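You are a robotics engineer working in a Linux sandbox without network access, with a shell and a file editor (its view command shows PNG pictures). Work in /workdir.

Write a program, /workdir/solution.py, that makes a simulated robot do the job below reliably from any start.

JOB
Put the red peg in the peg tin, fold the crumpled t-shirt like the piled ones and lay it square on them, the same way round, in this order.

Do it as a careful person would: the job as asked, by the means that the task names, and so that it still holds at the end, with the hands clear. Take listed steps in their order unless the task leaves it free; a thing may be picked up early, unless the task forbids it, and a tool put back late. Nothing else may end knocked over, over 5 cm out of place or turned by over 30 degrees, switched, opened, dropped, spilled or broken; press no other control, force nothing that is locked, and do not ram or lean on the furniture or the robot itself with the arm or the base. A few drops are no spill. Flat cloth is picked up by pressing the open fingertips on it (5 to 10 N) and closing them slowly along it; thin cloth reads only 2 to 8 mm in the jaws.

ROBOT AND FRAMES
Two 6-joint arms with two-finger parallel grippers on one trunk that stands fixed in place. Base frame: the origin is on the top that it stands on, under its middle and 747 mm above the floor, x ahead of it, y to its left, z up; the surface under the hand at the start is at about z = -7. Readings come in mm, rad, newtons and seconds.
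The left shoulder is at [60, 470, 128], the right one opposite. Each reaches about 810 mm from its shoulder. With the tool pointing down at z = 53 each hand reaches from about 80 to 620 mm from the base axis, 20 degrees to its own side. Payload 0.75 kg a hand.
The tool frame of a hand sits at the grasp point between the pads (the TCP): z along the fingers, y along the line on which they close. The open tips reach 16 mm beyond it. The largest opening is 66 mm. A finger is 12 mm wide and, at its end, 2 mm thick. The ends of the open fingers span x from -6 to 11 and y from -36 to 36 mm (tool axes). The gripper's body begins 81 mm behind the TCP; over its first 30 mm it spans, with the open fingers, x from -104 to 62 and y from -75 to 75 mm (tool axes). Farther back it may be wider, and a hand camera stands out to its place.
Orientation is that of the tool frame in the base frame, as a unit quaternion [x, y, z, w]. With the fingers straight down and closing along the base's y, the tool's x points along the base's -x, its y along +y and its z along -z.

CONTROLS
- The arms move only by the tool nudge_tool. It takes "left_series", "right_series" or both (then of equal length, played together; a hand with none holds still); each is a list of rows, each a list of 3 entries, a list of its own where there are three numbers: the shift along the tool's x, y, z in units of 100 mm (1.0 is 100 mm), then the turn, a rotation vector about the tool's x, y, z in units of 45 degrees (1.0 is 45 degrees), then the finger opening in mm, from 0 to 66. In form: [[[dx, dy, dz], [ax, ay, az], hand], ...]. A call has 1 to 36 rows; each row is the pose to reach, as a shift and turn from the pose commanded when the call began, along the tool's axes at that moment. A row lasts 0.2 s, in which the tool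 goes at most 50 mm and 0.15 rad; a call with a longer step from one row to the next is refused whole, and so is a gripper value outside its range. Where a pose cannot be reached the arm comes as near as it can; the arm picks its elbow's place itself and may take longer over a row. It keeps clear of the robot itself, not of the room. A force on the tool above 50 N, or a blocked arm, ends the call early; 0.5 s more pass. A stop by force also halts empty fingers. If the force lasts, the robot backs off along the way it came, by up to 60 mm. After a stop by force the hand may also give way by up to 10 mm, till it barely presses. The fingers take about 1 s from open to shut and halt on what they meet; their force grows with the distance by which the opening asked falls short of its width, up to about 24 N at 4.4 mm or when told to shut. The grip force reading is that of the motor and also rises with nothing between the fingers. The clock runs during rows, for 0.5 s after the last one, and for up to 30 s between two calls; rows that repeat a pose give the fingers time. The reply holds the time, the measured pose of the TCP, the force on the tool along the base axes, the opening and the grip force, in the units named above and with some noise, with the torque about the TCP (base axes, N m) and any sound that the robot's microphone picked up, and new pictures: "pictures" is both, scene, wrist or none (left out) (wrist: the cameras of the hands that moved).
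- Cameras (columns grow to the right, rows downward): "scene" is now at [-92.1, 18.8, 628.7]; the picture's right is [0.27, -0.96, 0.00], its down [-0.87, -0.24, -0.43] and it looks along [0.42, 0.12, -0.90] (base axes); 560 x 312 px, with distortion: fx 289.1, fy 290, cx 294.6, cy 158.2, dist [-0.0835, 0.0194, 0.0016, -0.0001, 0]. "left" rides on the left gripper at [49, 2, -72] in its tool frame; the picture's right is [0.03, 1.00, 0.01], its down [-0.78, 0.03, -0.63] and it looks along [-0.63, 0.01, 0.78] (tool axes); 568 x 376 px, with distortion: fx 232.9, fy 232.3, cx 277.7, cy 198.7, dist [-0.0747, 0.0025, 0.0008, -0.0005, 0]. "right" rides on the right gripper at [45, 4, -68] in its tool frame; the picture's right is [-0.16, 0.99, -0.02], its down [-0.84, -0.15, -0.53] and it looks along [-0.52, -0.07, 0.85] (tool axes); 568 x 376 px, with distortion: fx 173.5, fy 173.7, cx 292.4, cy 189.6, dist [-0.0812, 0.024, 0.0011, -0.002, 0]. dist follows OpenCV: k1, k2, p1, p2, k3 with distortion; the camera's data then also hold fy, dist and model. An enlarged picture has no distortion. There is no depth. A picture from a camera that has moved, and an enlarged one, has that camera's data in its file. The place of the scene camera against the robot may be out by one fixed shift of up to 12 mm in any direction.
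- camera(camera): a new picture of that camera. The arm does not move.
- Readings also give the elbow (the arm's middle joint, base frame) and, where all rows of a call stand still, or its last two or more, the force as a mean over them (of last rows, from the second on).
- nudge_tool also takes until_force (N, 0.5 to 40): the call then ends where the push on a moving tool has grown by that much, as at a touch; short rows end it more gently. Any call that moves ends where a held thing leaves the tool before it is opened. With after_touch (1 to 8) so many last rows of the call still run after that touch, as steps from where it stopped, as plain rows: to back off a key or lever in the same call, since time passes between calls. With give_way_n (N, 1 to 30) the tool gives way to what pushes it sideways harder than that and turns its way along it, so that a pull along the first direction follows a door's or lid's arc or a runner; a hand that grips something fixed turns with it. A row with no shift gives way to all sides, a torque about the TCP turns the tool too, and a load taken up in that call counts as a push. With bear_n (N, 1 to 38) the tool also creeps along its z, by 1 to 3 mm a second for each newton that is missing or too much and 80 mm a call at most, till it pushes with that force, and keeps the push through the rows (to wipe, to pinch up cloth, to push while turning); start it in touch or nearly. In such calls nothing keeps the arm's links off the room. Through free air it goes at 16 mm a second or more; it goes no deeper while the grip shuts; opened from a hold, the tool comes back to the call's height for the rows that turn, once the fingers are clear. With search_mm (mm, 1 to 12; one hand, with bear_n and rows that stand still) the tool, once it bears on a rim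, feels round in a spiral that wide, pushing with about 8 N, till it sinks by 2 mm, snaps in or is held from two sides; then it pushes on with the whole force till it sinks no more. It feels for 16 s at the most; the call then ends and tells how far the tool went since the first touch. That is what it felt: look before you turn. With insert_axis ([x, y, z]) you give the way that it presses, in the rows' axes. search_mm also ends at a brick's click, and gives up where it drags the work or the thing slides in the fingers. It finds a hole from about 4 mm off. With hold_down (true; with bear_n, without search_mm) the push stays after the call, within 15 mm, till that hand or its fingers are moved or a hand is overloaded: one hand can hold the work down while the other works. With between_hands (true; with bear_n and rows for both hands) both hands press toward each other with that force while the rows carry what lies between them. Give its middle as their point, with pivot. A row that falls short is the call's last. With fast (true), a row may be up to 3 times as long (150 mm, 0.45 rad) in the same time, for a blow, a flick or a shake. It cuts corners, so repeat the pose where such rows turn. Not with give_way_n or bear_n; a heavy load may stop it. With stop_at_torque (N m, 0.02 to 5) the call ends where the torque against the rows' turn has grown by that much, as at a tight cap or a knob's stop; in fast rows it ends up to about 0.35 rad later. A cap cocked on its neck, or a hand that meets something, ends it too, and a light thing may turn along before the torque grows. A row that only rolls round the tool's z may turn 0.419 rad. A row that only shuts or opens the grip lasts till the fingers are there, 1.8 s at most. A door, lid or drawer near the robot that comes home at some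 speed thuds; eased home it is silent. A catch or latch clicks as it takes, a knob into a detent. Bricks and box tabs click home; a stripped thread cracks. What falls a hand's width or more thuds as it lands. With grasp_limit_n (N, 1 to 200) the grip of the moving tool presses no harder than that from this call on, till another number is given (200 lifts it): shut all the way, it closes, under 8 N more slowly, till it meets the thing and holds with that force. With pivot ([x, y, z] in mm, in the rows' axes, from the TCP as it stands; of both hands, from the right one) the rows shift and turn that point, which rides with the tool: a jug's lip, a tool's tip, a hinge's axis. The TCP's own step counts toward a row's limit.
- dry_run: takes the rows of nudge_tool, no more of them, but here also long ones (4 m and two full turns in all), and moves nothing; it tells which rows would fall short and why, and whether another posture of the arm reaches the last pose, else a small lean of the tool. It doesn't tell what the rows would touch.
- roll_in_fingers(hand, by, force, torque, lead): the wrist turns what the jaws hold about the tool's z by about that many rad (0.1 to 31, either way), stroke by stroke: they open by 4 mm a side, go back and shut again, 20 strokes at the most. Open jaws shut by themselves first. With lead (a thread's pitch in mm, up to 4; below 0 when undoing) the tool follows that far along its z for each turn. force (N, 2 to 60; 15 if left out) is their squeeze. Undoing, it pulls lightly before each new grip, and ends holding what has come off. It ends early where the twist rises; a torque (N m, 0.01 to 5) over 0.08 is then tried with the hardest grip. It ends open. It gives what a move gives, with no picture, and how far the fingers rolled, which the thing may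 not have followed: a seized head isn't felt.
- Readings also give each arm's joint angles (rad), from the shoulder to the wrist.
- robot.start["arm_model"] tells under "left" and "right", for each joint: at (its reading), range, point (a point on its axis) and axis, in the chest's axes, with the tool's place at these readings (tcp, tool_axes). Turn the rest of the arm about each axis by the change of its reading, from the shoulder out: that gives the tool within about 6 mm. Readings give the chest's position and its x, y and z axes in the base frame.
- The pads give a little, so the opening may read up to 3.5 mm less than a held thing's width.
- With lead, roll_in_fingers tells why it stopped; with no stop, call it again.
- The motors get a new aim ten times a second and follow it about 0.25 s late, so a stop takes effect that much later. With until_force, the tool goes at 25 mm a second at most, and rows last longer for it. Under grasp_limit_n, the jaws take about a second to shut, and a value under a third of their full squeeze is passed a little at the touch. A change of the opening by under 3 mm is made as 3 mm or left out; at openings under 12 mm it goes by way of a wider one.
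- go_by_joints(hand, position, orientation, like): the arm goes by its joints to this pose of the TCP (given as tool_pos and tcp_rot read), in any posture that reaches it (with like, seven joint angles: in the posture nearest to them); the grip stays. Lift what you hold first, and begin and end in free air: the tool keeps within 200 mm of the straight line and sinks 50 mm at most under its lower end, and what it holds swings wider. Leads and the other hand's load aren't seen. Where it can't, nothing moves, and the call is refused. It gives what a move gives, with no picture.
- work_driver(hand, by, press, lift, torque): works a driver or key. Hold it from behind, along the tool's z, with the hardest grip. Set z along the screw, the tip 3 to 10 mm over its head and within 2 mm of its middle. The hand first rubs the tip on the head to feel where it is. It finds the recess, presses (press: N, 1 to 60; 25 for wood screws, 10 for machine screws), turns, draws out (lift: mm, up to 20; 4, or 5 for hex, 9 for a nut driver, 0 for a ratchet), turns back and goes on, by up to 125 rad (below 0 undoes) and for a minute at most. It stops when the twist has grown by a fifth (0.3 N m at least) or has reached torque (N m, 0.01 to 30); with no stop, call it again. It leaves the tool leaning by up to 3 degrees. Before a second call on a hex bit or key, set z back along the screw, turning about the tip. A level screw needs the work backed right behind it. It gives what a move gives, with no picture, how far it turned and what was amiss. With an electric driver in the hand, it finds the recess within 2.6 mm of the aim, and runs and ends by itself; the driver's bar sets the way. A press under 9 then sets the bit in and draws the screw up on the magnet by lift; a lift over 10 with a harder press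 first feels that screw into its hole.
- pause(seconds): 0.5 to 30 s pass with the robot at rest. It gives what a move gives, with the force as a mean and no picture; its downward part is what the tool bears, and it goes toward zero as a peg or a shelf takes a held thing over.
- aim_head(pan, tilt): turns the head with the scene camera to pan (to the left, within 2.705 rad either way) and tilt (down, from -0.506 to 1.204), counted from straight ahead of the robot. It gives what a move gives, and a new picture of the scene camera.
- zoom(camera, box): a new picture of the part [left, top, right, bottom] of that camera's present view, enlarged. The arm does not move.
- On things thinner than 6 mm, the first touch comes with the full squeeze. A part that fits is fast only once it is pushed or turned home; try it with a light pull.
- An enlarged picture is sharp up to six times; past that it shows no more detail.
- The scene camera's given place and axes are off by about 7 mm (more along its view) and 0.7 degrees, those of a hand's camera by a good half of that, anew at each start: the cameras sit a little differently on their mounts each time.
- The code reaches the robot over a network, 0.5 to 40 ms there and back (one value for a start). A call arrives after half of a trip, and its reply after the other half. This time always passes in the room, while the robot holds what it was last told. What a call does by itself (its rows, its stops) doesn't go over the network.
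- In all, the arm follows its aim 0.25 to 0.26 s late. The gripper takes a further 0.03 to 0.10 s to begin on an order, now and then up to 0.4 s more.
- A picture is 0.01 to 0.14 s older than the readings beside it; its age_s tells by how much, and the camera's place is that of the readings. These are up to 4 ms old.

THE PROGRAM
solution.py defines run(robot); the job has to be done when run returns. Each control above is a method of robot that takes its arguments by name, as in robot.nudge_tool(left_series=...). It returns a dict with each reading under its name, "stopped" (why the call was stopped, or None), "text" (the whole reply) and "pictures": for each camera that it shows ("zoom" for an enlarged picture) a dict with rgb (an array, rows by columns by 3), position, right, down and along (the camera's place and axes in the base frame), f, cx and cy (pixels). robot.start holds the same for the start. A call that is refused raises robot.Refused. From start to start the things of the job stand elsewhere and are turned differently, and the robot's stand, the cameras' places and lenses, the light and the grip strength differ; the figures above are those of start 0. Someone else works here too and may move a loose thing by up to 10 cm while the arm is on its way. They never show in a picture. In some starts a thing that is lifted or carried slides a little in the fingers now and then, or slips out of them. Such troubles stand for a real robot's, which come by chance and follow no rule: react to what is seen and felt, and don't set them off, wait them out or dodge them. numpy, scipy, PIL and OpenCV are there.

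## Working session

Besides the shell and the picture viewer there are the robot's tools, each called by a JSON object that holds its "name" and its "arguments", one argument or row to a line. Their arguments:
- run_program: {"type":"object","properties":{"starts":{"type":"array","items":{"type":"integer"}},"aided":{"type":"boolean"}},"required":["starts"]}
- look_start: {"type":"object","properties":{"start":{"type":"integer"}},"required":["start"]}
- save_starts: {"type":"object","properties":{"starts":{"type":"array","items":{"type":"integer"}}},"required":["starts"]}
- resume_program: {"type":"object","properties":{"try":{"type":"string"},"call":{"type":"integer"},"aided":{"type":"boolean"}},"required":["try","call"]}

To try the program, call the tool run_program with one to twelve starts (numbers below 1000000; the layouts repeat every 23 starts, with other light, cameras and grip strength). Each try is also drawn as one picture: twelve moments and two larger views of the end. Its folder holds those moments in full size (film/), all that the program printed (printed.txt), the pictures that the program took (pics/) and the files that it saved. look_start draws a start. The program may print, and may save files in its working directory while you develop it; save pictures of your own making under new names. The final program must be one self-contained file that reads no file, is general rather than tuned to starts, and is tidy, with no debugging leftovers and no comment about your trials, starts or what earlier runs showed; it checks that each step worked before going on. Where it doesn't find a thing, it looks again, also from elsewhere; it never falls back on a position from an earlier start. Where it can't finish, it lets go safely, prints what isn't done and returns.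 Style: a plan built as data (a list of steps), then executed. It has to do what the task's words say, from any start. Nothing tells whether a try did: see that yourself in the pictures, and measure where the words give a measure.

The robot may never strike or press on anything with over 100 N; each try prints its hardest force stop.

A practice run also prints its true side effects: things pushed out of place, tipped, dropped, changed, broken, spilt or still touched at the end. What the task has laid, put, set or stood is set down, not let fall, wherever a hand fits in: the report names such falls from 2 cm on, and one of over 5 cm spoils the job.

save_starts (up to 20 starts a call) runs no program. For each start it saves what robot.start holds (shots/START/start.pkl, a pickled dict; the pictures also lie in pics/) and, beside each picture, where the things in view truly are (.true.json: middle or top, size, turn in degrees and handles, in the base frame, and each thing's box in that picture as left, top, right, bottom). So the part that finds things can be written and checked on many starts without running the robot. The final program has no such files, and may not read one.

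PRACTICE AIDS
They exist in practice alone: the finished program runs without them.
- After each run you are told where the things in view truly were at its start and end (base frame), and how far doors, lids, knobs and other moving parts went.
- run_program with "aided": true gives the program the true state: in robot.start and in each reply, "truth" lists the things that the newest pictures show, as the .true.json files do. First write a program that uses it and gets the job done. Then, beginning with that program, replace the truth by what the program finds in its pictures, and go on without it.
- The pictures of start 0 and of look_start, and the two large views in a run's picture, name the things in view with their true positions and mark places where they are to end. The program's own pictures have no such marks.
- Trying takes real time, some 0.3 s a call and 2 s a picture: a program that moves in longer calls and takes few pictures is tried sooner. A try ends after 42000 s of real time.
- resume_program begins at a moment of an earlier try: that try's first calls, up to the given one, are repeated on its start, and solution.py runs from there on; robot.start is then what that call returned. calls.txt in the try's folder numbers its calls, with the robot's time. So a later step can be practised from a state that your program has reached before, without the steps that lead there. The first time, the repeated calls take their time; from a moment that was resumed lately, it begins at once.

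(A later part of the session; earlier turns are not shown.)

View /workdir/tmp/v072.png

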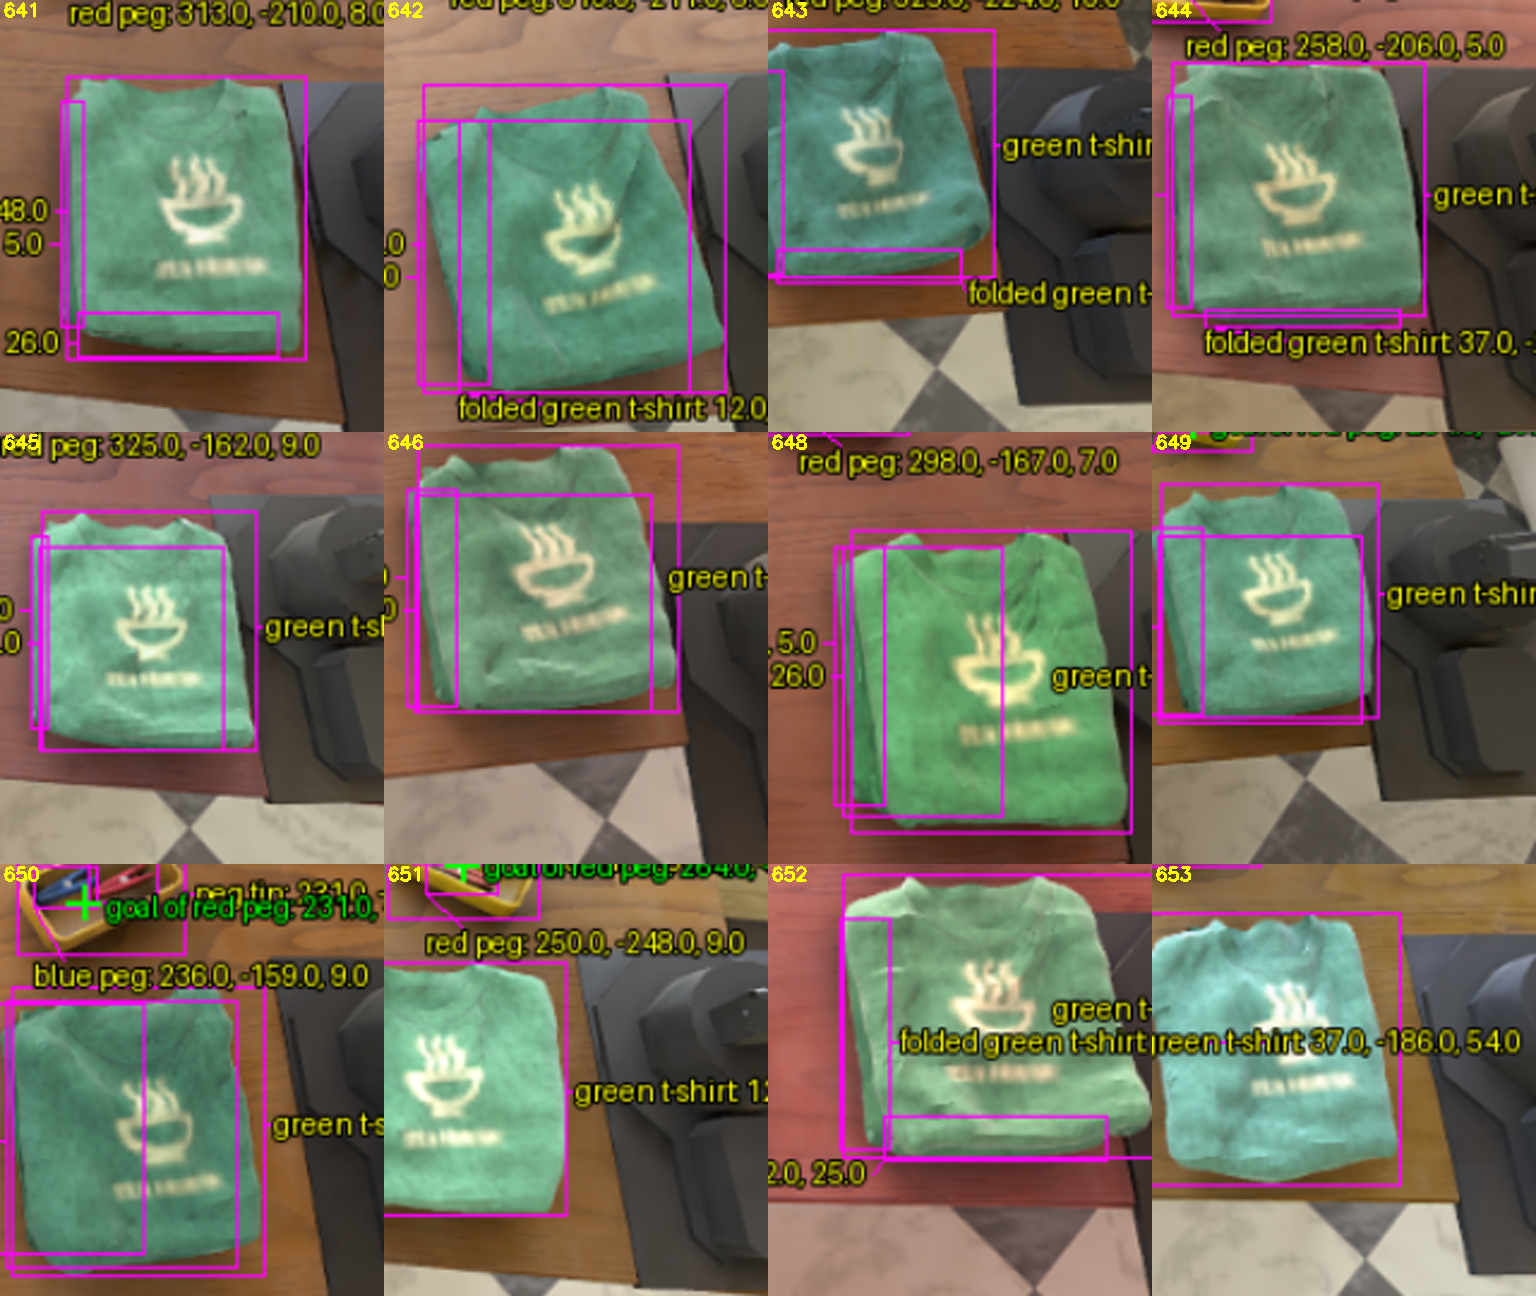

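```bash
cd /workdir; sed -n 1,470p solution.py
```

```text
"""Put the red peg in its tin, fold the crumpled t-shirt and lay it on the pile."""

from collections import Counter, namedtuple
from contextlib import suppress

import cv2
import numpy as np
from scipy.optimize import least_squares, minimize
from scipy.spatial.transform import Rotation


# ---------------------------------------------------------------- geometry

HANDS = ("left", "right")
SIDE = {"left": 1.0, "right": -1.0}
UP = np.array([0.0, 0.0, 1.0])
FINGERS_DOWN = Rotation.from_quat([0, 1, 0, 0])
TIP = 16.0  # from the TCP to the fingertips
WIDE = 66.0  # largest opening
ROW_S = 0.2
SAG = 0.02  # mm that a hand hangs below its aim, for each mm from the shoulder
SPRING_LEVER = 540.0  # at this distance from the shoulder the arm gives 1 mm to a newton
# Balls (x, y, z, radius) that enclose a hand, from its fingertips in tool axes, and the trunk with its head.
HAND_BALLS = np.array([(0, 62, -112, 22), (0, -62, -112, 22), (-72, 0, -125, 36), (62, 0, -95, 30),
                       (0, 0, -60, 22), (0, 0, -150, 45), (0, 0, -216, 48)], float)
TRUNK_BALLS = np.array([(-0.146 * z, 0, z, 28 if z < 600 else 70) for z in range(30, 631, 30)])


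class Trouble(Exception):
    """A step did not work."""


class Miss(Trouble):
    """A step did not get under way, and has left things as they were."""


def vec(*values):
    return np.array(values, float)


def unit(v):
    v = np.asarray(v, float)
    return v / max(np.linalg.norm(v), 1e-9)


def at(xy, z):
    return vec(xy[0], xy[1], z)


def heading(v):
    return np.degrees(np.arctan2(v[1], v[0]))


def direction(degrees):
    return vec(np.cos(np.radians(degrees)), np.sin(np.radians(degrees)))


def wrap(degrees, period=360.0):
    return (degrees + period / 2) % period - period / 2


def turn(yaw):
    return Rotation.from_euler("z", yaw, degrees=True)


def pointing(yaw, lean=0.0, toward=None):
    """Fingers down, closing across the heading `yaw`, with the tips leaned to the heading `toward`."""
    d = direction(yaw if toward is None else toward)
    tilt = Rotation.from_rotvec(np.radians(lean) * vec(d[1], -d[0], 0))
    return tilt * turn(yaw) * FINGERS_DOWN


def hand_balls(tip, rot):
    """Centre and radius of each ball round a hand in this pose."""
    return zip(tip + rot.apply(HAND_BALLS[:, :3]), HAND_BALLS[:, 3])


def trunk_gap(tip, rot):
    """The room between the trunk and a hand in this pose."""
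    return min((np.linalg.norm(TRUNK_BALLS[:, :3] - centre, axis=1) - TRUNK_BALLS[:, 3]).min() - radius
               for centre, radius in hand_balls(tip, rot))


# ---------------------------------------------------------------- arms

Way = namedtuple("Way", "tip rot opening", defaults=(None, None, None))
Posture = namedtuple("Posture", "stretch roll bend spin")


class Arms:
    """Moves the fingertips through poses given in the base frame."""

    def __init__(self, robot):
        self.robot = robot
        self.reading = robot.start
        self.shoulder, self.links, self.aim = {}, {}, {}
        self.offset = {hand: np.zeros(3) for hand in HANDS}
        for hand in HANDS:
            model = robot.start["arm_model"][hand]
            chain = np.array([model["point"][i] for i in (1, 3, 5)] + [model["tcp"]])
            self.shoulder[hand] = chain[0] + robot.start["chest position"]
            self.links[hand] = np.linalg.norm(np.diff(chain, axis=0), axis=1)
            self.aim[hand] = Way(self.tip(hand), self.rot(hand), min(self.opening(hand), WIDE))

    def rot(self, hand):
        return Rotation.from_quat(self.reading[hand + "_tcp_rot"])

    def tip(self, hand):
        return self.reading[hand + "_tool_pos"] + TIP * self.rot(hand).apply(UP) + self.offset[hand]

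    def correct(self, hand, shift):
        """Take note that the fingertips lie this far from where they are read."""
        self.offset[hand] = self.offset[hand] + shift
        self.aim[hand] = self.aim[hand]._replace(tip=self.aim[hand].tip + shift)

    def opening(self, hand):
        return self.reading[hand + "_opening"]

    def push(self, hand):
        """The force with which a hand presses down."""
        return self.reading[hand + "_contact_force"][2]

    def bearing(self, hand, point):
        """Heading from the shoulder to a point."""
        return heading(np.asarray(point[:2]) - self.shoulder[hand][:2])

    def posture(self, hand, tip, rot):
        """Stretch of the arm (1 is straight) and its wrist angles in a pose, elbow up."""
        upper, fore, palm = self.links[hand]
        _, across, along = rot.as_matrix().T
        wrist = tip - (palm + TIP) * along - self.shoulder[hand]
        span = np.linalg.norm(wrist)
        out = unit(at(wrist, 0))
        hinge = np.cross(UP, out)
        rise = np.arcsin(wrist[2] / span) + np.arccos(
            np.clip((upper**2 + span**2 - fore**2) / (2 * upper * span), -1, 1))
        forearm = unit(wrist - upper * (np.cos(rise) * out + np.sin(rise) * UP))
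        axis = unit(np.cross(forearm, along))
        return Posture(span / (upper + fore),
                       np.arctan2(np.cross(hinge, axis) @ forearm, hinge @ axis),
                       np.arccos(np.clip(forearm @ along, -1, 1)),
                       np.arctan2(np.cross(axis, across) @ along, axis @ across))

    def reaches(self, hand, tip, rot):
        p = self.posture(hand, self.upheld(hand, Way(tip)).tip, rot)
        return p.stretch < 0.98 and abs(p.roll) < 1.8 and 0.3 < p.bend < 2.05 and abs(p.spin) < 2.8

    def leaning(self, hand, tip, yaw=None, least=0.0):
        """The pose with the smallest lean away from the shoulder that reaches `tip`."""
        tip = np.asarray(tip, float)
        toward = self.bearing(hand, tip)
        for lean in np.arange(least, 100, 2.0):
            rot = pointing(toward if yaw is None else yaw, lean, toward)
            if self.reaches(hand, tip, rot):
                return Way(tip, rot)
        raise Trouble(f"the {hand} hand cannot reach {np.round(tip)}")

    def upheld(self, hand, way):
        """The aim that ends up at `way`, given that the arm sags."""
        if way.tip is None:
            return way
        return way._replace(tip=way.tip + SAG * np.linalg.norm((way.tip - self.shoulder[hand])[:2]) * UP)

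    def move(self, ways, speed=220.0, **options):
        """Go through waypoints ({hand: Way or list of Ways}); unset fields stay as they are."""
        ways = {h: w if isinstance(w, list) else [w] for h, w in ways.items()}
        now = {h: self.aim[h] for h in ways}
        rows = []
        for leg in zip(*ways.values()):
            goal = {h: Way(*(old if new is None else new for old, new in zip(now[h], w)))
                    for h, w in zip(ways, leg)}
            shift = {h: goal[h].tip - now[h].tip for h in ways}
            twist = {h: (goal[h].rot * now[h].rot.inv()).as_rotvec() for h in ways}
            count = max(1, *(int(np.ceil(max(np.linalg.norm(shift[h]) / (speed * ROW_S),
                                             np.linalg.norm(twist[h]) / 0.145))) for h in ways))
            rows += [{h: Way(now[h].tip + part * shift[h],
                             Rotation.from_rotvec(part * twist[h]) * now[h].rot, goal[h].opening)
                      for h in ways} for part in np.arange(1, count + 1) / count]
            now = rows[-1]
        for first in range(0, len(rows), 36):
            if not self.play(rows[first:first + 36], **options):
                return False
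        return True

    def play(self, rows, **options):
        """One call of nudge_tool; True if it ran to its end."""
        series = {}
        for hand in rows[0]:
            back = self.aim[hand].rot.inv()
            series[hand + "_series"] = [
                [((back.apply(w.tip - self.aim[hand].tip - TIP * w.rot.apply(UP)) + TIP * UP) / 100).tolist(),
                 ((back * w.rot).as_rotvec() / (np.pi / 4)).tolist(), float(w.opening)]
                for w in (row[hand] for row in rows)]
        self.reading = self.robot.nudge_tool(**series, **options)
        text = self.reading["text"]
        whole = not self.reading["stopped"] and "out of reach" not in text
        for hand, last in rows[-1].items():
            if whole:
                self.aim[hand] = last
            elif "on the row's line" in text:
                start = self.aim[hand].tip
                line = unit(last.tip - start)
                self.aim[hand] = last._replace(tip=start + line * ((self.tip(hand) - start) @ line))
            else:
                self.aim[hand] = Way(self.tip(hand), self.rot(hand), last.opening)
        return whole

    def grip(self, hands, opening):
        self.move({h: Way(opening=opening) for h in hands})

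    def lag(self, hand):
        """How far the fingertips rest from where they were sent."""
        return self.tip(hand) - self.aim[hand].tip

    def press(self, rows, force, **options):
        """Play rows while the hands creep toward pressing with this force, and note where that leaves their aims."""
        self.play(rows, bear_n=force, **options)
        for hand in rows[0]:
            lever = np.linalg.norm((self.tip(hand) - self.shoulder[hand])[:2])
            sunk = self.push(hand) * (lever / SPRING_LEVER) ** 2
            self.aim[hand] = self.aim[hand]._replace(tip=at(self.aim[hand].tip, self.tip(hand)[2] - sunk))

    def bear(self, hand, rows=7, force=5.0):
        """Creep down until the hand presses with this force."""
        self.press([{hand: self.aim[hand]}] * rows, force, insert_axis=self.aim[hand].rot.inv().apply(-UP).tolist())

    def wipe(self, slides, rows=8, force=5.0):
        """Slide the fingertips ({hand: shift}) while they press."""
        self.press([{h: self.aim[h]._replace(tip=self.aim[h].tip + part * slide) for h, slide in slides.items()}
                    for part in np.arange(1, rows + 1) / rows], force)

# ---------------------------------------------------------------- cameras

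class Picture:
    """A picture with its camera; `error` shifts (mm) and turns (rad) the camera in its own axes."""

    def __init__(self, data, error=np.zeros(6)):
        self.data, self.rgb = data, data["rgb"]
        axes = np.array([data["right"], data["down"], data["along"]], float).T
        self.position = data["position"] + axes @ error[:3]
        self.axes = axes @ Rotation.from_rotvec(error[3:6]).as_matrix()
        self.focal = vec(data["f"], data.get("fy", data["f"]))
        self.centre = vec(data["cx"], data["cy"])
        self.radial = data.get("dist", (0, 0))[:2]

    def bulge(self, flat):
        r2 = np.minimum((flat**2).sum(-1, keepdims=True), 5.0)
        return 1 + self.radial[0] * r2 + self.radial[1] * r2**2

    def project(self, points):
        local = (points - self.position) @ self.axes
        flat = local[..., :2] / np.maximum(local[..., 2:], 1.0)
        return self.centre + self.focal * flat * self.bulge(flat)

    def ray(self, pixels):
        flat = seen = (pixels - self.centre) / self.focal
        for _ in range(8):
            flat = seen / self.bulge(flat)
        return flat @ self.axes[:, :2].T + self.axes[:, 2]

    def on_level(self, pixels, z):
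        """Where (x, y) the rays of these pixels meet the level `z`."""
        ray = self.ray(pixels)
        return self.position[:2] + ray[..., :2] * (z - self.position[2]) / np.minimum(ray[..., 2:], -1e-3)


def find_fingertips(picture, tip, rot):
    """The pixel where the dark wedge of the shut fingers ends, and how well it fits (0 to 1)."""
    _, across, along = rot.as_matrix().T

    def wedge(length, margin=0):
        half = 1.5 + 0.48 * length
        outline = tip + np.array([1.5 * across, half * across - length * along,
                                  -half * across - length * along, -1.5 * across])
        pixels = picture.project(outline) - picture.project(tip) + 100
        mask = cv2.fillPoly(np.zeros((201, 201), np.uint8), [np.round(pixels * 16).astype(np.int32)], 1, shift=4)
        return cv2.dilate(mask, disc(margin)) > 0

    red = channels(picture)[0]
    dark, light = np.percentile(red, (4, 70))
    finger = np.clip(2 * (light - red) / max(light - dark, 0.1) - 0.5, 0, 1)
    inner, ring = wedge(28), wedge(22, 12) & ~wedge(60)
    _, fit, _, pixel = cv2.minMaxLoc(cv2.filter2D(finger, -1, inner / inner.sum() - ring / ring.sum()))
    return vec(*pixel), fit


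def channels(picture):
    """Logarithms of red, green and blue, whose differences do not change with the light."""
    return cv2.split(np.log(cv2.GaussianBlur(picture.rgb.astype(np.float32), (0, 0), 0.8) + 8))


def disc(radius):
    return cv2.getStructuringElement(cv2.MORPH_ELLIPSE, (2 * radius + 1,) * 2)


def patches(mask):
    """Outer outlines (column, row) of the patches of a mask, largest first."""
    found = cv2.findContours(mask.astype(np.uint8), cv2.RETR_EXTERNAL, cv2.CHAIN_APPROX_NONE)[0]
    return [c[:, 0] for c in sorted(found, key=cv2.contourArea, reverse=True)]


def filled(shape, outlines):
    return cv2.fillPoly(np.zeros(shape, np.uint8), outlines, 1)


def area(outline):
    return cv2.contourArea(outline.astype(np.float32))


def middle_of(outline):
    moments = cv2.moments(outline.astype(np.float32))
    return vec(moments["m10"], moments["m01"]) / moments["m00"]


def depth_in(outline, point):
    """How far a point lies inside an outline; below 0 outside."""
    return cv2.pointPolygonTest(outline.astype(np.float32), (float(point[0]), float(point[1])), True)


class Box(namedtuple("Box", "centre yaw length width", defaults=(0.0, 0.0))):
    """A rectangle on the table; its own axes run along `yaw` and to the left of it."""

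    @classmethod
    def around(cls, outline):
        centre, (a, b), angle = cv2.minAreaRect(outline.astype(np.float32))
        return cls(vec(*centre), wrap(angle if a >= b else angle + 90, 180), max(a, b), min(a, b))

    @property
    def axes(self):
        return np.array([direction(self.yaw), direction(self.yaw + 90)])

    @property
    def outline(self):
        return self.centre + vec((1, 1), (-1, 1), (-1, -1), (1, -1)) * (self.length / 2, self.width / 2) @ self.axes

    def point(self, along, across):
        return self.centre + vec(along, across) @ self.axes

    def local(self, points):
        return (points - self.centre) @ self.axes.T

    def beyond(self, points):
        """How far points lie outside the rectangle's sides; below 0 inside."""
        return (np.abs(self.local(points)) - (self.length / 2, self.width / 2)).max(-1)

# ---------------------------------------------------------------- things on the table

GRID = 1.5  # mm to a cell of the view from above
PEG_SIZE, TIN_SIZE = (70.0, 20.0), (139.0, 73.0)
TRUNK_FOOT, ARM_FEET = 66.0, 325.0  # the robot's own feet end and begin this far from its middle
TIN_HEIGHT, PILE_HEIGHT, BASKET_HEIGHT, PEG_HEIGHT = 34.0, 41.0, 74.0, 16.0


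class View:
    """A region ((x, y) low and high) of the table as one picture shows it."""

    def __init__(self, picture, region, table):
        self.picture, self.table, self.low = picture, table, vec(*region[0])
        self.xy = np.dstack(np.meshgrid(*(np.arange(a, b, GRID) for a, b in zip(*region)), indexing="ij"))
        self.red, self.green, self.blue = channels(picture)
        rows, columns = self.red.shape
        seen = picture.on_level(np.dstack(np.meshgrid(np.arange(columns), np.arange(rows))), table)
        self.within = ((seen > region[0]) & (seen < region[1])).all(-1)

    def above(self, image, height):
        """An image of the picture's size, seen from above as if it all lay at this height."""
        points = np.dstack([self.xy, np.full(self.xy.shape[:2], self.table + height)])
        return cv2.remap(image.astype(np.float32), self.picture.project(points).astype(np.float32),
                         None, cv2.INTER_LINEAR)

    def footprints(self, mask, *heights):
        """Outlines (x, y) of the masked things, whose sides are upright between these heights."""
        cells = np.all([self.above(mask, height) > 0.5 for height in heights], axis=0)
        return [self.low + GRID * patch[:, ::-1] for patch in patches(cells)]

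    def inside(self, outline, margin):
        """The cells that lie at least so many mm within an outline."""
        cells = np.round((outline - self.low) / GRID).astype(np.int32)[:, ::-1]
        return cv2.erode(filled(self.xy.shape[:2], [cells]), disc(round(margin / GRID))) > 0

    def closed(self, mask, gap):
        """The mask with its gaps of up to about so many mm filled."""
        radius = int(np.ceil(gap * self.picture.focal[0] / 1440))
        return cv2.morphologyEx(mask.astype(np.uint8), cv2.MORPH_CLOSE, disc(radius))

    def best_box(self, marks, size, pattern, least):
        """The box whose marks best fit a pattern (weight by distance beyond its sides) and end there, or None."""
        cells = np.dstack(np.mgrid[-62:63, -62:63]) * GRID
        best = None
        for yaw in range(0, 180, 5):
            beyond = Box(0, yaw, *size).beyond(cells)
            inner, ring = np.clip(pattern(beyond), 0, 1), (beyond > 3) & (beyond < 13)
            weights = inner / inner.sum() - 1.3 * ring / ring.sum()
            _, fit, _, (column, row) = cv2.minMaxLoc(cv2.filter2D(marks, -1, weights, borderType=cv2.BORDER_CONSTANT))
            if fit > least:
                least, best = fit, Box(self.xy[row, column], yaw, *size)
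        return best

    def cloth(self):
        """Pixels of the green shirts, with their prints."""
        over_red, over_both = self.green - self.red, 2 * self.green - self.red - self.blue
        mask = self.within & (over_red > 0.2) & (over_both > 0.25)
        if mask.any():
            mask = ((over_red > max(0.5 * np.median(over_red[mask]) - 0.09, 0.06))
                    & (over_both > 0.6 * np.median(over_both[mask]) - 0.14) & (self.green > self.blue - 0.12))
        return filled(mask.shape, patches(cv2.morphologyEx(mask.astype(np.uint8), cv2.MORPH_OPEN, disc(1))))


def find_peg(view, tin):
    """The peg-sized bar outside the tin that is redder and more sharply drawn than the table, or None."""
    red, green, blue = (view.above(c - np.median(c[view.within]), 0.6 * PEG_HEIGHT)
                        for c in (view.red, view.green, view.blue))
    warm = (red - green > -0.25) & (2 * green - red - blue < 0.25) & (red > -1.2)
    warm = cv2.erode(cv2.morphologyEx(warm.astype(np.float32), cv2.MORPH_CLOSE, disc(4)), disc(3))
    warm *= (np.linalg.norm(view.xy, axis=-1) > TRUNK_FOOT) & (np.abs(view.xy[..., 1]) < ARM_FEET)
    warm *= (tin.beyond(view.xy) > 3) & (view.above(view.cloth(), 8) < 0.5)

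    def relief(image, cells):
        return image - cv2.GaussianBlur(image * warm, (0, 0), cells) / (cv2.GaussianBlur(warm, (0, 0), cells) + 1e-3)

    redness = np.maximum(relief(red - green, 20) + 0.3 * np.minimum(relief(red, 20), 0), 0)
    marks = warm * np.minimum(redness + 1.6 * np.maximum(np.abs(relief(green, 3)) - 0.03, 0), 0.4)
    return view.best_box(marks, PEG_SIZE, lambda beyond: 0.5 - beyond / 4, 0.15)


def find_tin(view):
    """The box drawn by the thin, bright, yellow rim of the tin, or None."""
    rim = cv2.morphologyEx(view.above(view.green, TIN_HEIGHT), cv2.MORPH_TOPHAT, disc(3))
    rim *= view.above(np.minimum(view.green - view.blue - 0.2, view.red - view.green + 0.05), TIN_HEIGHT) > 0
    marks = cv2.dilate(np.clip(10 * rim - 0.7, 0, 1), disc(2))
    tin = view.best_box(marks, vec(*TIN_SIZE) + 12, lambda beyond: 2 - np.abs(beyond + 6), 0.36)
    if tin is None:
        return None
    near = tin.beyond(view.xy) < 12

    def misfit(x):
        on_line = np.exp(-(Box(x[:2], *x[2:]).beyond(view.xy[near]) / 4) ** 2)
        return -on_line @ np.minimum(rim[near], 0.4)

    x = minimize(misfit, np.r_[tin.centre, tin.yaw, TIN_SIZE], method="L-BFGS-B").x
    return Box(x[:2], *x[2:])


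def red_area_in(view, tin):
    """How much (square mm) of the mouth of the tin is clearly redder than the tin itself."""
    warmth, depth = (view.above(tint, TIN_HEIGHT)[tin.beyond(view.xy) < -8]
                     for tint in (view.red - view.green, view.red + 0.5 * view.blue - 1.5 * view.green))
    return ((warmth > np.median(warmth) + 0.25) & (depth > np.median(depth) + 0.35)).sum() * GRID**2


def free_place_in(view, tin):
    """A place in the tin, away from the blue pegs that lie there already."""
    taken = tin.local(view.xy[(tin.beyond(view.xy) < 0) & (view.above(view.blue - view.red, PEG_HEIGHT) > 0.1)])
    return tin.point(*(-np.clip(taken.mean(0), (-14, -10), (14, 10)))) if len(taken) else tin.centre


def find_basket(view):
    """The outline of the largest pale thing, or None."""
    pale = view.blue - view.cloth()
    mask = view.closed(view.within & (pale > np.median(pale[view.within]) + 0.45), 9)
    outlines = view.footprints(filled(mask.shape, [cv2.convexHull(patch) for patch in patches(mask)]), BASKET_HEIGHT)
    return outlines[0] if outlines else None


def find_pile(view):
    for outline in view.footprints(view.cloth(), 8, PILE_HEIGHT - 6):
        box = Box.around(outline)
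        if 190 < box.length < 290 and 150 < box.width < 240 and area(outline) > 0.85 * box.length * box.width:
            return box
    return None
```

```bash
cd /workdir && sed -n 471,900p solution.py
```

```text
def loose_cloth(view, pile, *heights):
    """Outlines of the cloth that is not the pile."""
    mask = view.cloth()
    grown = pile._replace(length=pile.length + 22, width=pile.width + 18).outline
    corners = view.picture.project(np.array([at(xy, view.table + z) for xy in grown for z in (5, PILE_HEIGHT)]))
    cv2.fillPoly(mask, [cv2.convexHull(corners.astype(np.int32))], 0)
    return [outline for outline in view.footprints(view.closed(mask, 16), *heights) if area(outline) > 500]


def find_print(view, outline, height):
    """The middle of the pale print on the chest within this outline, or None."""
    inside = view.inside(outline, 15)
    if not inside.any():
        return None
    tint, light = view.above(view.red - view.blue, height), view.above(view.red, height)
    vivid = min(np.median(view.above(view.green - view.red, height)[inside]), 0.48)
    pale = inside & (tint > np.median(tint[inside]) + 0.25 * vivid) & (light > np.median(light[inside]) + 0.43 * vivid)
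    pale = cv2.morphologyEx(pale.astype(np.uint8), cv2.MORPH_OPEN, disc(1))
    groups = [(pale & filled(pale.shape, [patch])) > 0 for patch in patches(cv2.dilate(pale, disc(10)))]
    ink = view.xy[max(groups, key=np.sum, default=pale > 0)]
    return ink.mean(0) if len(ink) * GRID**2 > 2000 else None


def pleat_shade(view, outline, height):
    """How dark the darkest long, thin shadow on the cloth within this outline is."""
    inside, light = view.inside(outline, 18), view.above(view.green, height)
    shade = inside * cv2.morphologyEx(np.minimum(light, np.median(light[inside]) + 0.03), cv2.MORPH_BLACKHAT, disc(7))
    cells = np.dstack(np.mgrid[-30:31, -30:31]) * GRID
    lines = [(Box(0, yaw, 70, 5).beyond(cells) < 0).astype(np.float32) for yaw in range(0, 180, 10)]
    return max(cv2.filter2D(shade, -1, line / line.sum()).max() for line in lines)


def extent(points, start, end, share=50):
    """How far points (place, reach) reach between two places, as a percentile over that stretch."""
    slices = [points[(points[:, 0] >= a) & (points[:, 0] < a + 5), 1] for a in np.arange(start, end, 5)]
    reaches = [s.max() for s in slices if s.size]
    if not reaches:
        raise Trouble("an edge of the shirt is not where it should be")
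    return np.percentile(reaches, share)


class Shape:
    """Cloth in the axes of a frame: u from the collar toward the hem, v to the left."""

    def __init__(self, outlines, frame):
        self.points = frame.local(np.vstack(outlines))

    def side(self, hand, start, end, share=50):
        """How far the cloth reaches to one side between two values of u."""
        return extent(self.points * (1, SIDE[hand]), start, end, share)

    def end(self, way, start, end, share=50):
        """The u of the far (way 1) or near (way -1) end between two values of v."""
        return way * extent(self.points[:, ::-1] * (1, way), min(start, end), max(start, end), share)

    def corner(self, hand):
        """The u of a far corner and how far it lies to its side, from the edges that meet there."""
        end, out = self.points[np.argmax(self.points @ direction(SIDE[hand] * 40))] * (1, SIDE[hand])
        for _ in range(2):
            end = self.end(1, SIDE[hand] * (out - 45), SIDE[hand] * (out - 12))
            out = self.side(hand, end - 45, end - 12)
        return end, out


Tip = namedtuple("Tip", "point outward")


def tips_of(outline, reach=45.0):
    """The corners that stick out of an outline."""
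    way = np.r_[0, np.cumsum(np.linalg.norm(np.diff(outline, axis=0), axis=1))]
    line = np.column_stack([np.interp(np.arange(0, way[-1], 2.0), way, c) for c in outline.T])
    span = int(reach / 2)
    before, after = np.roll(line, span, axis=0) - line, np.roll(line, -span, axis=0) - line
    angle = np.abs(wrap(heading(before.T) - heading(after.T)))
    tips = []
    for i in np.argsort(angle):
        inward = unit(before[i] + after[i])
        if (angle[i] < 130 and depth_in(outline, line[i] + 10 * inward) > 0
                and all(np.linalg.norm(line[i] - tip.point) > 0.8 * reach for tip in tips)):
            tips.append(Tip(line[i], -inward))
    return tips


# ---------------------------------------------------------------- looking and handling

HEAD = (0.0, 1.19)  # pan and tilt that show the whole table
OTHER_HEADS = ((0.5, 1.1), (-0.5, 1.1), (0.0, 0.9))
TABLE = ((-140, -380), (590, 380))
WHOLE_VIEW = ((-140, -650), (600, 650))
PEG_REGION = ((20, -380), (520, 240))
BASKET_REGION = ((150, 150), (590, 650))
SIGHTINGS = {"left": ((500, 170), (380, 60), (230, -15), (210, 190)),
             "right": ((500, -200), (360, -60), (230, 15), (150, -230))}
FREE_LANE = ((510, 90), (260, 80))  # where a load is drawn onto the table when it has to be set down
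ARM_FOOT = (185.0, 185.0)  # the square round a shoulder that a hand has to keep out of
BARE_SPOTS = ((450, 150), (500, 200), (400, 50), (320, -20), (370, 230))


class Job:
    """What the robot knows of the room, and the moves that the steps share."""

    def __init__(self, robot):
        self.robot, self.arms = robot, Arms(robot)
        self.camera_error = np.zeros(6)
        self.head = self.overview = None
        self.table = -5.0
        self.tin = self.pile = self.basket = self.shirt = None
        self.next_tip = None  # near where to lift the shirt if it has to be spread anew
        self.lifts = 0  # how often the shirt has been lifted by a tip
        self.misses = []  # where the fingers have gone in vain since they last took hold
        self.crease = None  # where (along, across) each hand holds the crease
        self.on_pile = False

    def turn_head(self, head):
        if head != self.head:
            self.head = head
            self.overview = self.robot.aim_head(pan=head[0], tilt=head[1])["pictures"]["scene"]

    def picture_of(self, points):
        """An enlarged picture that takes in these points."""
        pixels = Picture(self.overview, self.camera_error).project(np.array(points, float))
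        low, high, whole = pixels.min(0), pixels.max(0), vec(*self.overview["rgb"].shape[1::-1])
        size = whole * np.clip(((high - low) / whole).max(), 1 / 6, 0.99)
        corner = np.clip((low + high - size) / 2, 0, whole - size - 0.01)
        zoom = self.robot.zoom(camera="scene", box=np.r_[corner, corner + size].tolist())
        return Picture(zoom["pictures"]["zoom"], self.camera_error)

    def view(self, region, head=HEAD):
        self.turn_head(head)
        xs, ys = zip(*region)
        return View(self.picture_of([(x, y, self.table + 10) for x in xs for y in ys]), region, self.table)

    def seek(self, name, find, region, last_seen=None):
        """Find a thing in a region; failing that, look again with the hands away and the head turned."""
        thing = find(self.view(region))
        for head in (HEAD,) + OTHER_HEADS:
            if thing is None:
                self.park()
                thing = find(self.view(TABLE, head))
        if thing is None and last_seen is None:
            raise Trouble(f"cannot see {name}")
        return thing or last_seen

    def obstacles(self):
        """Outline and height of each thing that stands on the table."""
        things = (self.tin.outline, TIN_HEIGHT), (self.pile.outline, PILE_HEIGHT), (self.basket, BASKET_HEIGHT)
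        return [thing for thing in things if thing[0] is not None]

    def is_free(self, xy):
        """Whether open fingers can come down on the table here, and have not missed here twice."""
        return (all(depth_in(outline, xy) < -26 for outline, _ in self.obstacles())
                and sum(np.linalg.norm(xy - miss) < 20 for miss in self.misses) < 2)

    def has_room(self, tip, rot):
        """Whether the body of a hand in this pose keeps off the things on the table and the robot's own feet."""
        feet = [(Box(shoulder[:2], 45, *ARM_FOOT).outline, shoulder[2]) for shoulder in self.arms.shoulder.values()]
        return trunk_gap(tip, rot) > 9 and all(
            np.hypot(min(depth_in(outline, centre), 0), max(centre[2] - self.table - height, 0)) > radius + 9
            for outline, height in self.obstacles() + feet for centre, radius in hand_balls(tip, rot))

    def above(self, xy, height):
        return at(xy, self.table + height)

    def park(self, hands=HANDS):
        """Raise the hands and take them to the sides, out of the view."""
        arms = self.arms
        arms.move({h: [arms.leaning(h, at(arms.aim[h].tip, max(arms.aim[h].tip[2], 150))),
                       arms.leaning(h, (300, SIDE[h] * 440, 190))] for h in hands})

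    def hover(self, ways, height, clearance=60.0):
        """Bring the fingertips down to `height` over the given poses, making up for the arms' lag."""
        arms = self.arms
        if not arms.move({h: [w._replace(tip=w.tip + (height + clearance) * UP), Way(w.tip + (height + 10) * UP)]
                          for h, w in ways.items()}):
            raise Miss("a hand did not get to its place")
        arms.move({h: Way(w.tip + height * UP - arms.lag(h), arms.aim[h].rot * arms.rot(h).inv() * arms.aim[h].rot)
                   for h, w in ways.items()})

    def lower(self, hand, height):
        """Sink gently to this height over the table, or until something is met; gives the height reached."""
        arms = self.arms
        for tries in range(5):
            left = arms.tip(hand)[2] - self.table - height
            if left > 1.5 and (tries < 2 or arms.push(hand) < -1):
                arms.move({hand: Way(arms.aim[hand].tip - left * UP)}, speed=25, until_force=6)
        return arms.tip(hand)[2] - self.table

    def pinch(self, ways, outlines=None, thickness=(1, 1), steps=np.zeros((2, 2)), force=7, stages=8):
        """Press the open fingertips on the cloth, shut them and lift a little; gives where each hand took hold.

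        More force and more stages of shutting take up more layers. A hand whose bite is thinner than its
        `thickness` lets go and tries again, one of its `steps` further on.
        """
        arms, todo, places = self.arms, ways, {}
        self.misses += [way.tip[:2] for way in ways.values()]
        self.hover(ways, 8)
        if outlines:
            self.check_unmoved(outlines)
        for tries_left in (3, 2, 1, 0):
            for hand, way in todo.items():
                arms.bear(hand, rows=force + 2, force=force)
                places[hand] = way.tip[:2]
            closing = {h: [Way(opening=o) for o in np.linspace(w.opening, 0, stages + 1)[1:]] for h, w in todo.items()}
            if not arms.move(closing):
                arms.grip(todo, 0)
            arms.move({h: Way(arms.aim[h].tip + 28 * UP) for h in todo}, speed=60)
            todo = {h: todo[h]._replace(tip=todo[h].tip + at(step, 0))
                    for h, least, step in zip(HANDS, thickness, steps) if h in todo and arms.opening(h) < least}
            if not todo or not tries_left:
                break
            for hand in todo:
                arms.bear(hand)
            arms.move({h: Way(opening=w.opening) for h, w in todo.items()})
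            self.hover(todo, 8, 20)
            force += 1
        if not all(map(self.holds, ways)):
            raise Miss("the fingers did not take up the cloth")
        self.next_tip, self.misses = None, []
        return places

    def check_unmoved(self, outlines):
        """Check that the shirt shows nowhere but within the outlines that it had."""
        for outline in loose_cloth(self.view(around(outlines[0].mean(0), 330)), self.pile, 6)[:1]:
            if np.percentile([max(depth_in(old, point) for old in outlines) for point in outline[::8]], 12) < -14:
                raise Miss("the shirt has moved")

    def holds(self, hand):
        return self.arms.aim[hand].opening == 0 and self.arms.opening(hand) > 0.6

    def check_hold(self, hands):
        for hand in hands:
            if not self.holds(hand):
                raise Trouble(f"the {hand} hand has no hold")

    def guide(self, ways, as_measured=False, **options):
        """Go through waypoints, making up for the arms' usual sag, or for the one that they have now."""
        arms = self.arms
        return arms.move({h: [way._replace(tip=way.tip - arms.lag(h)[2] * UP) if as_measured else arms.upheld(h, way)
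                              for way in ways[h]] for h in ways}, **options)

    def carry(self, ways, **options):
        """Move with something in the hands and check that it is still there."""
        arrived = self.guide(ways, **options)
        self.check_hold(ways)
        if not arrived:
            raise Trouble("a move was cut short")

    def lay_down(self, hand):
        """Draw what hangs from a hand onto the free part of the table, so that it lies stretched out."""
        arms, (start, end) = self.arms, FREE_LANE
        high = arms.aim[hand].tip[:2] + 40 * unit(start - arms.aim[hand].tip[:2])
        self.guide({hand: [arms.leaning(hand, self.above(xy, z)) for xy, z in ((high, 440), (start, 420), (end, 70))]})

    def let_go(self):
        """Set down whatever the hands hold, and take them away."""
        arms = self.arms
        raised = [h for h in HANDS if self.holds(h) and arms.tip(h)[2] > self.table + 45]
        for hand in sorted(HANDS, key=lambda h: (h in raised, h == "left")):
            if hand in raised[:1]:
                with suppress(Trouble):
                    self.lay_down(hand)
            if self.holds(hand) and hand not in raised[1:]:
                self.lower(hand, 6)
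            arms.grip([hand], min(arms.opening(hand) + 20, WIDE))
            with suppress(Trouble):
                self.park([hand])


def around(xy, reach):
    return xy - reach, xy + reach


# ---------------------------------------------------------------- steps: getting ready

def calibrate(job):
    """Sight the shut fingertips to learn how far camera and arms are out."""
    arms, sights = job.arms, []
    job.turn_head(HEAD)
    arms.grip(HANDS, 0)
    job.park()
    for hand, spots in SIGHTINGS.items():
        for i, spot in enumerate(spots):
            sight = at(spot, 120) - job.overview["position"]
            slant = np.degrees(np.arccos(-unit(sight)[2]))
            rot = pointing(heading(sight) - SIDE[hand] * 20 * (i % 2), max(54 - slant, 0), heading(sight) + 180)
            arms.move({hand: Way(at(spot, 120), rot)})
            tip = arms.tip(hand)
            picture = job.picture_of([tip + (x, y, 0) for x in (-55, 55) for y in (-55, 55)])
            pixel, fit = find_fingertips(picture, tip, arms.rot(hand))
            if fit > 0.5:
                sights.append((HANDS.index(hand), tip, picture.data, pixel))
        job.park([hand])

    def misses(x):
        return np.array([Picture(data, x[:6]).on_level(pixel, tip[2]) - tip[:2] - x[6:].reshape(2, 2)[k]
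                         for k, tip, data, pixel in sights]).reshape(-1, 2)

    usual = vec(9, 9, 11, 0.012, 0.012, 0.012, 4, 2, 4, 2)
    error = least_squares(lambda x: np.r_[misses(x).ravel() / 2, x / usual], 0 * usual, x_scale=usual, loss="soft_l1").x
    if (np.linalg.norm(misses(error), axis=1) < 6).sum() < 5:
        raise Trouble("the fingertips were not seen clearly")
    job.camera_error = error[:6]
    for hand, shift in zip(HANDS, error[6:].reshape(2, 2)):
        arms.correct(hand, at(shift, 0))


def locate_pile(job):
    """Find the pile; its axes run toward the collars, which lie ahead."""
    pile = job.seek("the pile", find_pile, TABLE, job.pile)
    job.pile = find_pile(job.view(around(pile.centre, 165))) or pile


def survey(job):
    """Find the things that stand on the table."""
    job.tin = job.seek("the peg tin", find_tin, PEG_REGION, job.tin)
    locate_pile(job)
    job.basket = find_basket(job.view(BASKET_REGION))


def feel_table(job):
    """Touch the table on a bare spot to learn its height."""
    arms, view = job.arms, job.view(TABLE)
    things = view.footprints(view.cloth(), 0) + [box.outline for box in (job.tin, find_peg(view, job.tin)) if box]
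    things += [job.basket] if job.basket is not None else []
    spot = min(BARE_SPOTS, key=lambda xy: max((depth_in(thing, xy) for thing in things), default=0))
    job.hover({"left": Way(job.above(spot, 0), pointing(arms.bearing("left", spot)), 0)}, 20, 110)
    arms.bear("left", rows=16)
    if abs(arms.tip("left")[2] - job.table) > 17:
        raise Trouble("the table was not felt where it should be")
    job.table = arms.tip("left")[2]
    job.park(["left"])


# ---------------------------------------------------------------- steps: the peg

def peg_holds(job, peg, place):
    """A hand and its orientations to take the peg, to carry it and to lay it lengthwise in the tin."""
    tilts = sorted(((lean, cant) for lean in range(0, 41, 5) for cant in range(-20, 21, 5)),
                   key=lambda tilt: tilt[0] + 3 * abs(tilt[1]))
    for lean, cant in tilts:
        for hand in ("right", "left"):
            def rots(xy, axis):
                yaws = sorted((axis, axis + 180), key=lambda yaw: abs(wrap(yaw - job.arms.bearing(hand, xy) / 2)))
                poses = [turn(yaw) * Rotation.from_euler("x", cant, degrees=True) * pointing(0, lean) for yaw in yaws]
                return [rot for rot in poses if all(job.arms.reaches(hand, job.above(xy, z), rot) for z in (0, 150))]

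            take, lay = rots(peg.centre, peg.yaw), rots(place, job.tin.yaw)
            if take and lay:
                return hand, take[0], job.arms.leaning(hand, job.above(place, 150)).rot, lay[0]
    raise Trouble("the red peg is out of reach")


def stow_peg(job):
    """Set the red peg down in the tin."""
    arms = job.arms
    if peg_is_stowed(job):
        return
    peg = job.seek("the red peg", lambda view: find_peg(view, job.tin), PEG_REGION)
    hand, take, bring, lay = peg_holds(job, peg, job.tin.centre)
    arms.move({hand: Way(job.above(peg.centre, 150), take, 46)})
    again = find_peg(job.view(around(peg.centre, 150)), job.tin)
    if again and np.linalg.norm(again.centre - peg.centre) > 20:
        raise Trouble("the red peg has moved")
    job.hover({hand: Way(job.above(peg.centre, 0))}, 24, 20)
    if job.lower(hand, 3) > PEG_HEIGHT - 4:
        raise Trouble("the fingers came down on something")
    arms.grip([hand], 0)
    job.check_hold([hand])
    grasp_height = arms.tip(hand)[2] - job.table
    job.carry({hand: [Way(job.above(peg.centre, 110)), Way(job.above(job.tin.centre, 150), bring), Way(rot=lay)]})

    view = job.view(around(job.tin.centre, 170))
    job.tin = find_tin(view) or job.tin
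    place = job.above(free_place_in(view, job.tin), grasp_height)
    job.hover({hand: Way(place)}, TIN_HEIGHT + 8, 30)
    job.lower(hand, grasp_height + 5)
    arms.grip([hand], arms.opening(hand) + 10)
    arms.move({hand: Way(arms.aim[hand].tip + 80 * UP)})
    job.park([hand])
    if not peg_is_stowed(job):
        raise Trouble("the red peg is not in the tin")


def peg_is_stowed(job):
    job.tin = job.seek("the peg tin", find_tin, PEG_REGION)
    return red_area_in(job.view(around(job.tin.centre, 110)), job.tin) > 55


# ---------------------------------------------------------------- steps: spreading the shirt

HALF_LENGTH, HALF_BODY, HALF_SPAN = 222.0, 155.0, 235.0  # of the spread shirt
HEM_HOLD, SLEEVE_HOLD = 120.0, 200.0  # half the distance between hands that hold the shirt taut
WORK_REGION = ((30, -220), (615, 420))


def see_shirt(job, *heights, region=WORK_REGION):
    view = job.view(region)
    outlines = loose_cloth(view, job.pile, *heights)
    if not outlines:
        raise Trouble("cannot see the shirt")
    return outlines


def see_face(job, height):
    """Outline of the shirt that lies spread, and the middle of its print if that shows."""
    view = job.view(WORK_REGION)
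    outlines = loose_cloth(view, job.pile, height)[:1]
    if not outlines:
        raise Trouble("cannot see the shirt")
    return outlines, find_print(view, outlines[0], height + 4)


def clear_frame(job, wish, shifts, yaws, places, widths, way=(0, 1)):
    """The frame near `wish` in which cloth of these half widths at these places keeps off other things."""
    things = [(outline, weight) for (outline, _), weight in zip(job.obstacles(), (3, 2, 1))]
    border = [(u, side * np.interp(u, places, widths))
              for u in range(places[0], places[-1], 12) for side in (-1, -0.5, 0, 1)]

    def cost(frame):
        points = [frame.point(*uv) for uv in border]
        overlap = sum(weight * max(0, *(depth_in(thing, p) + 10 for p in points)) for thing, weight in things)
        return overlap + 0.8 * abs(frame.yaw - wish.yaw) + 0.25 * np.linalg.norm(frame.centre - wish.centre)

    return min((Box(wish.centre + shift * vec(*way), wish.yaw + yaw) for shift in shifts for yaw in yaws), key=cost)


def level_grip(job, hand, xy, yaw, opening, wish=0):
    """A pose whose fingertips close level with the table, across `yaw`, leaning about as wished."""
```

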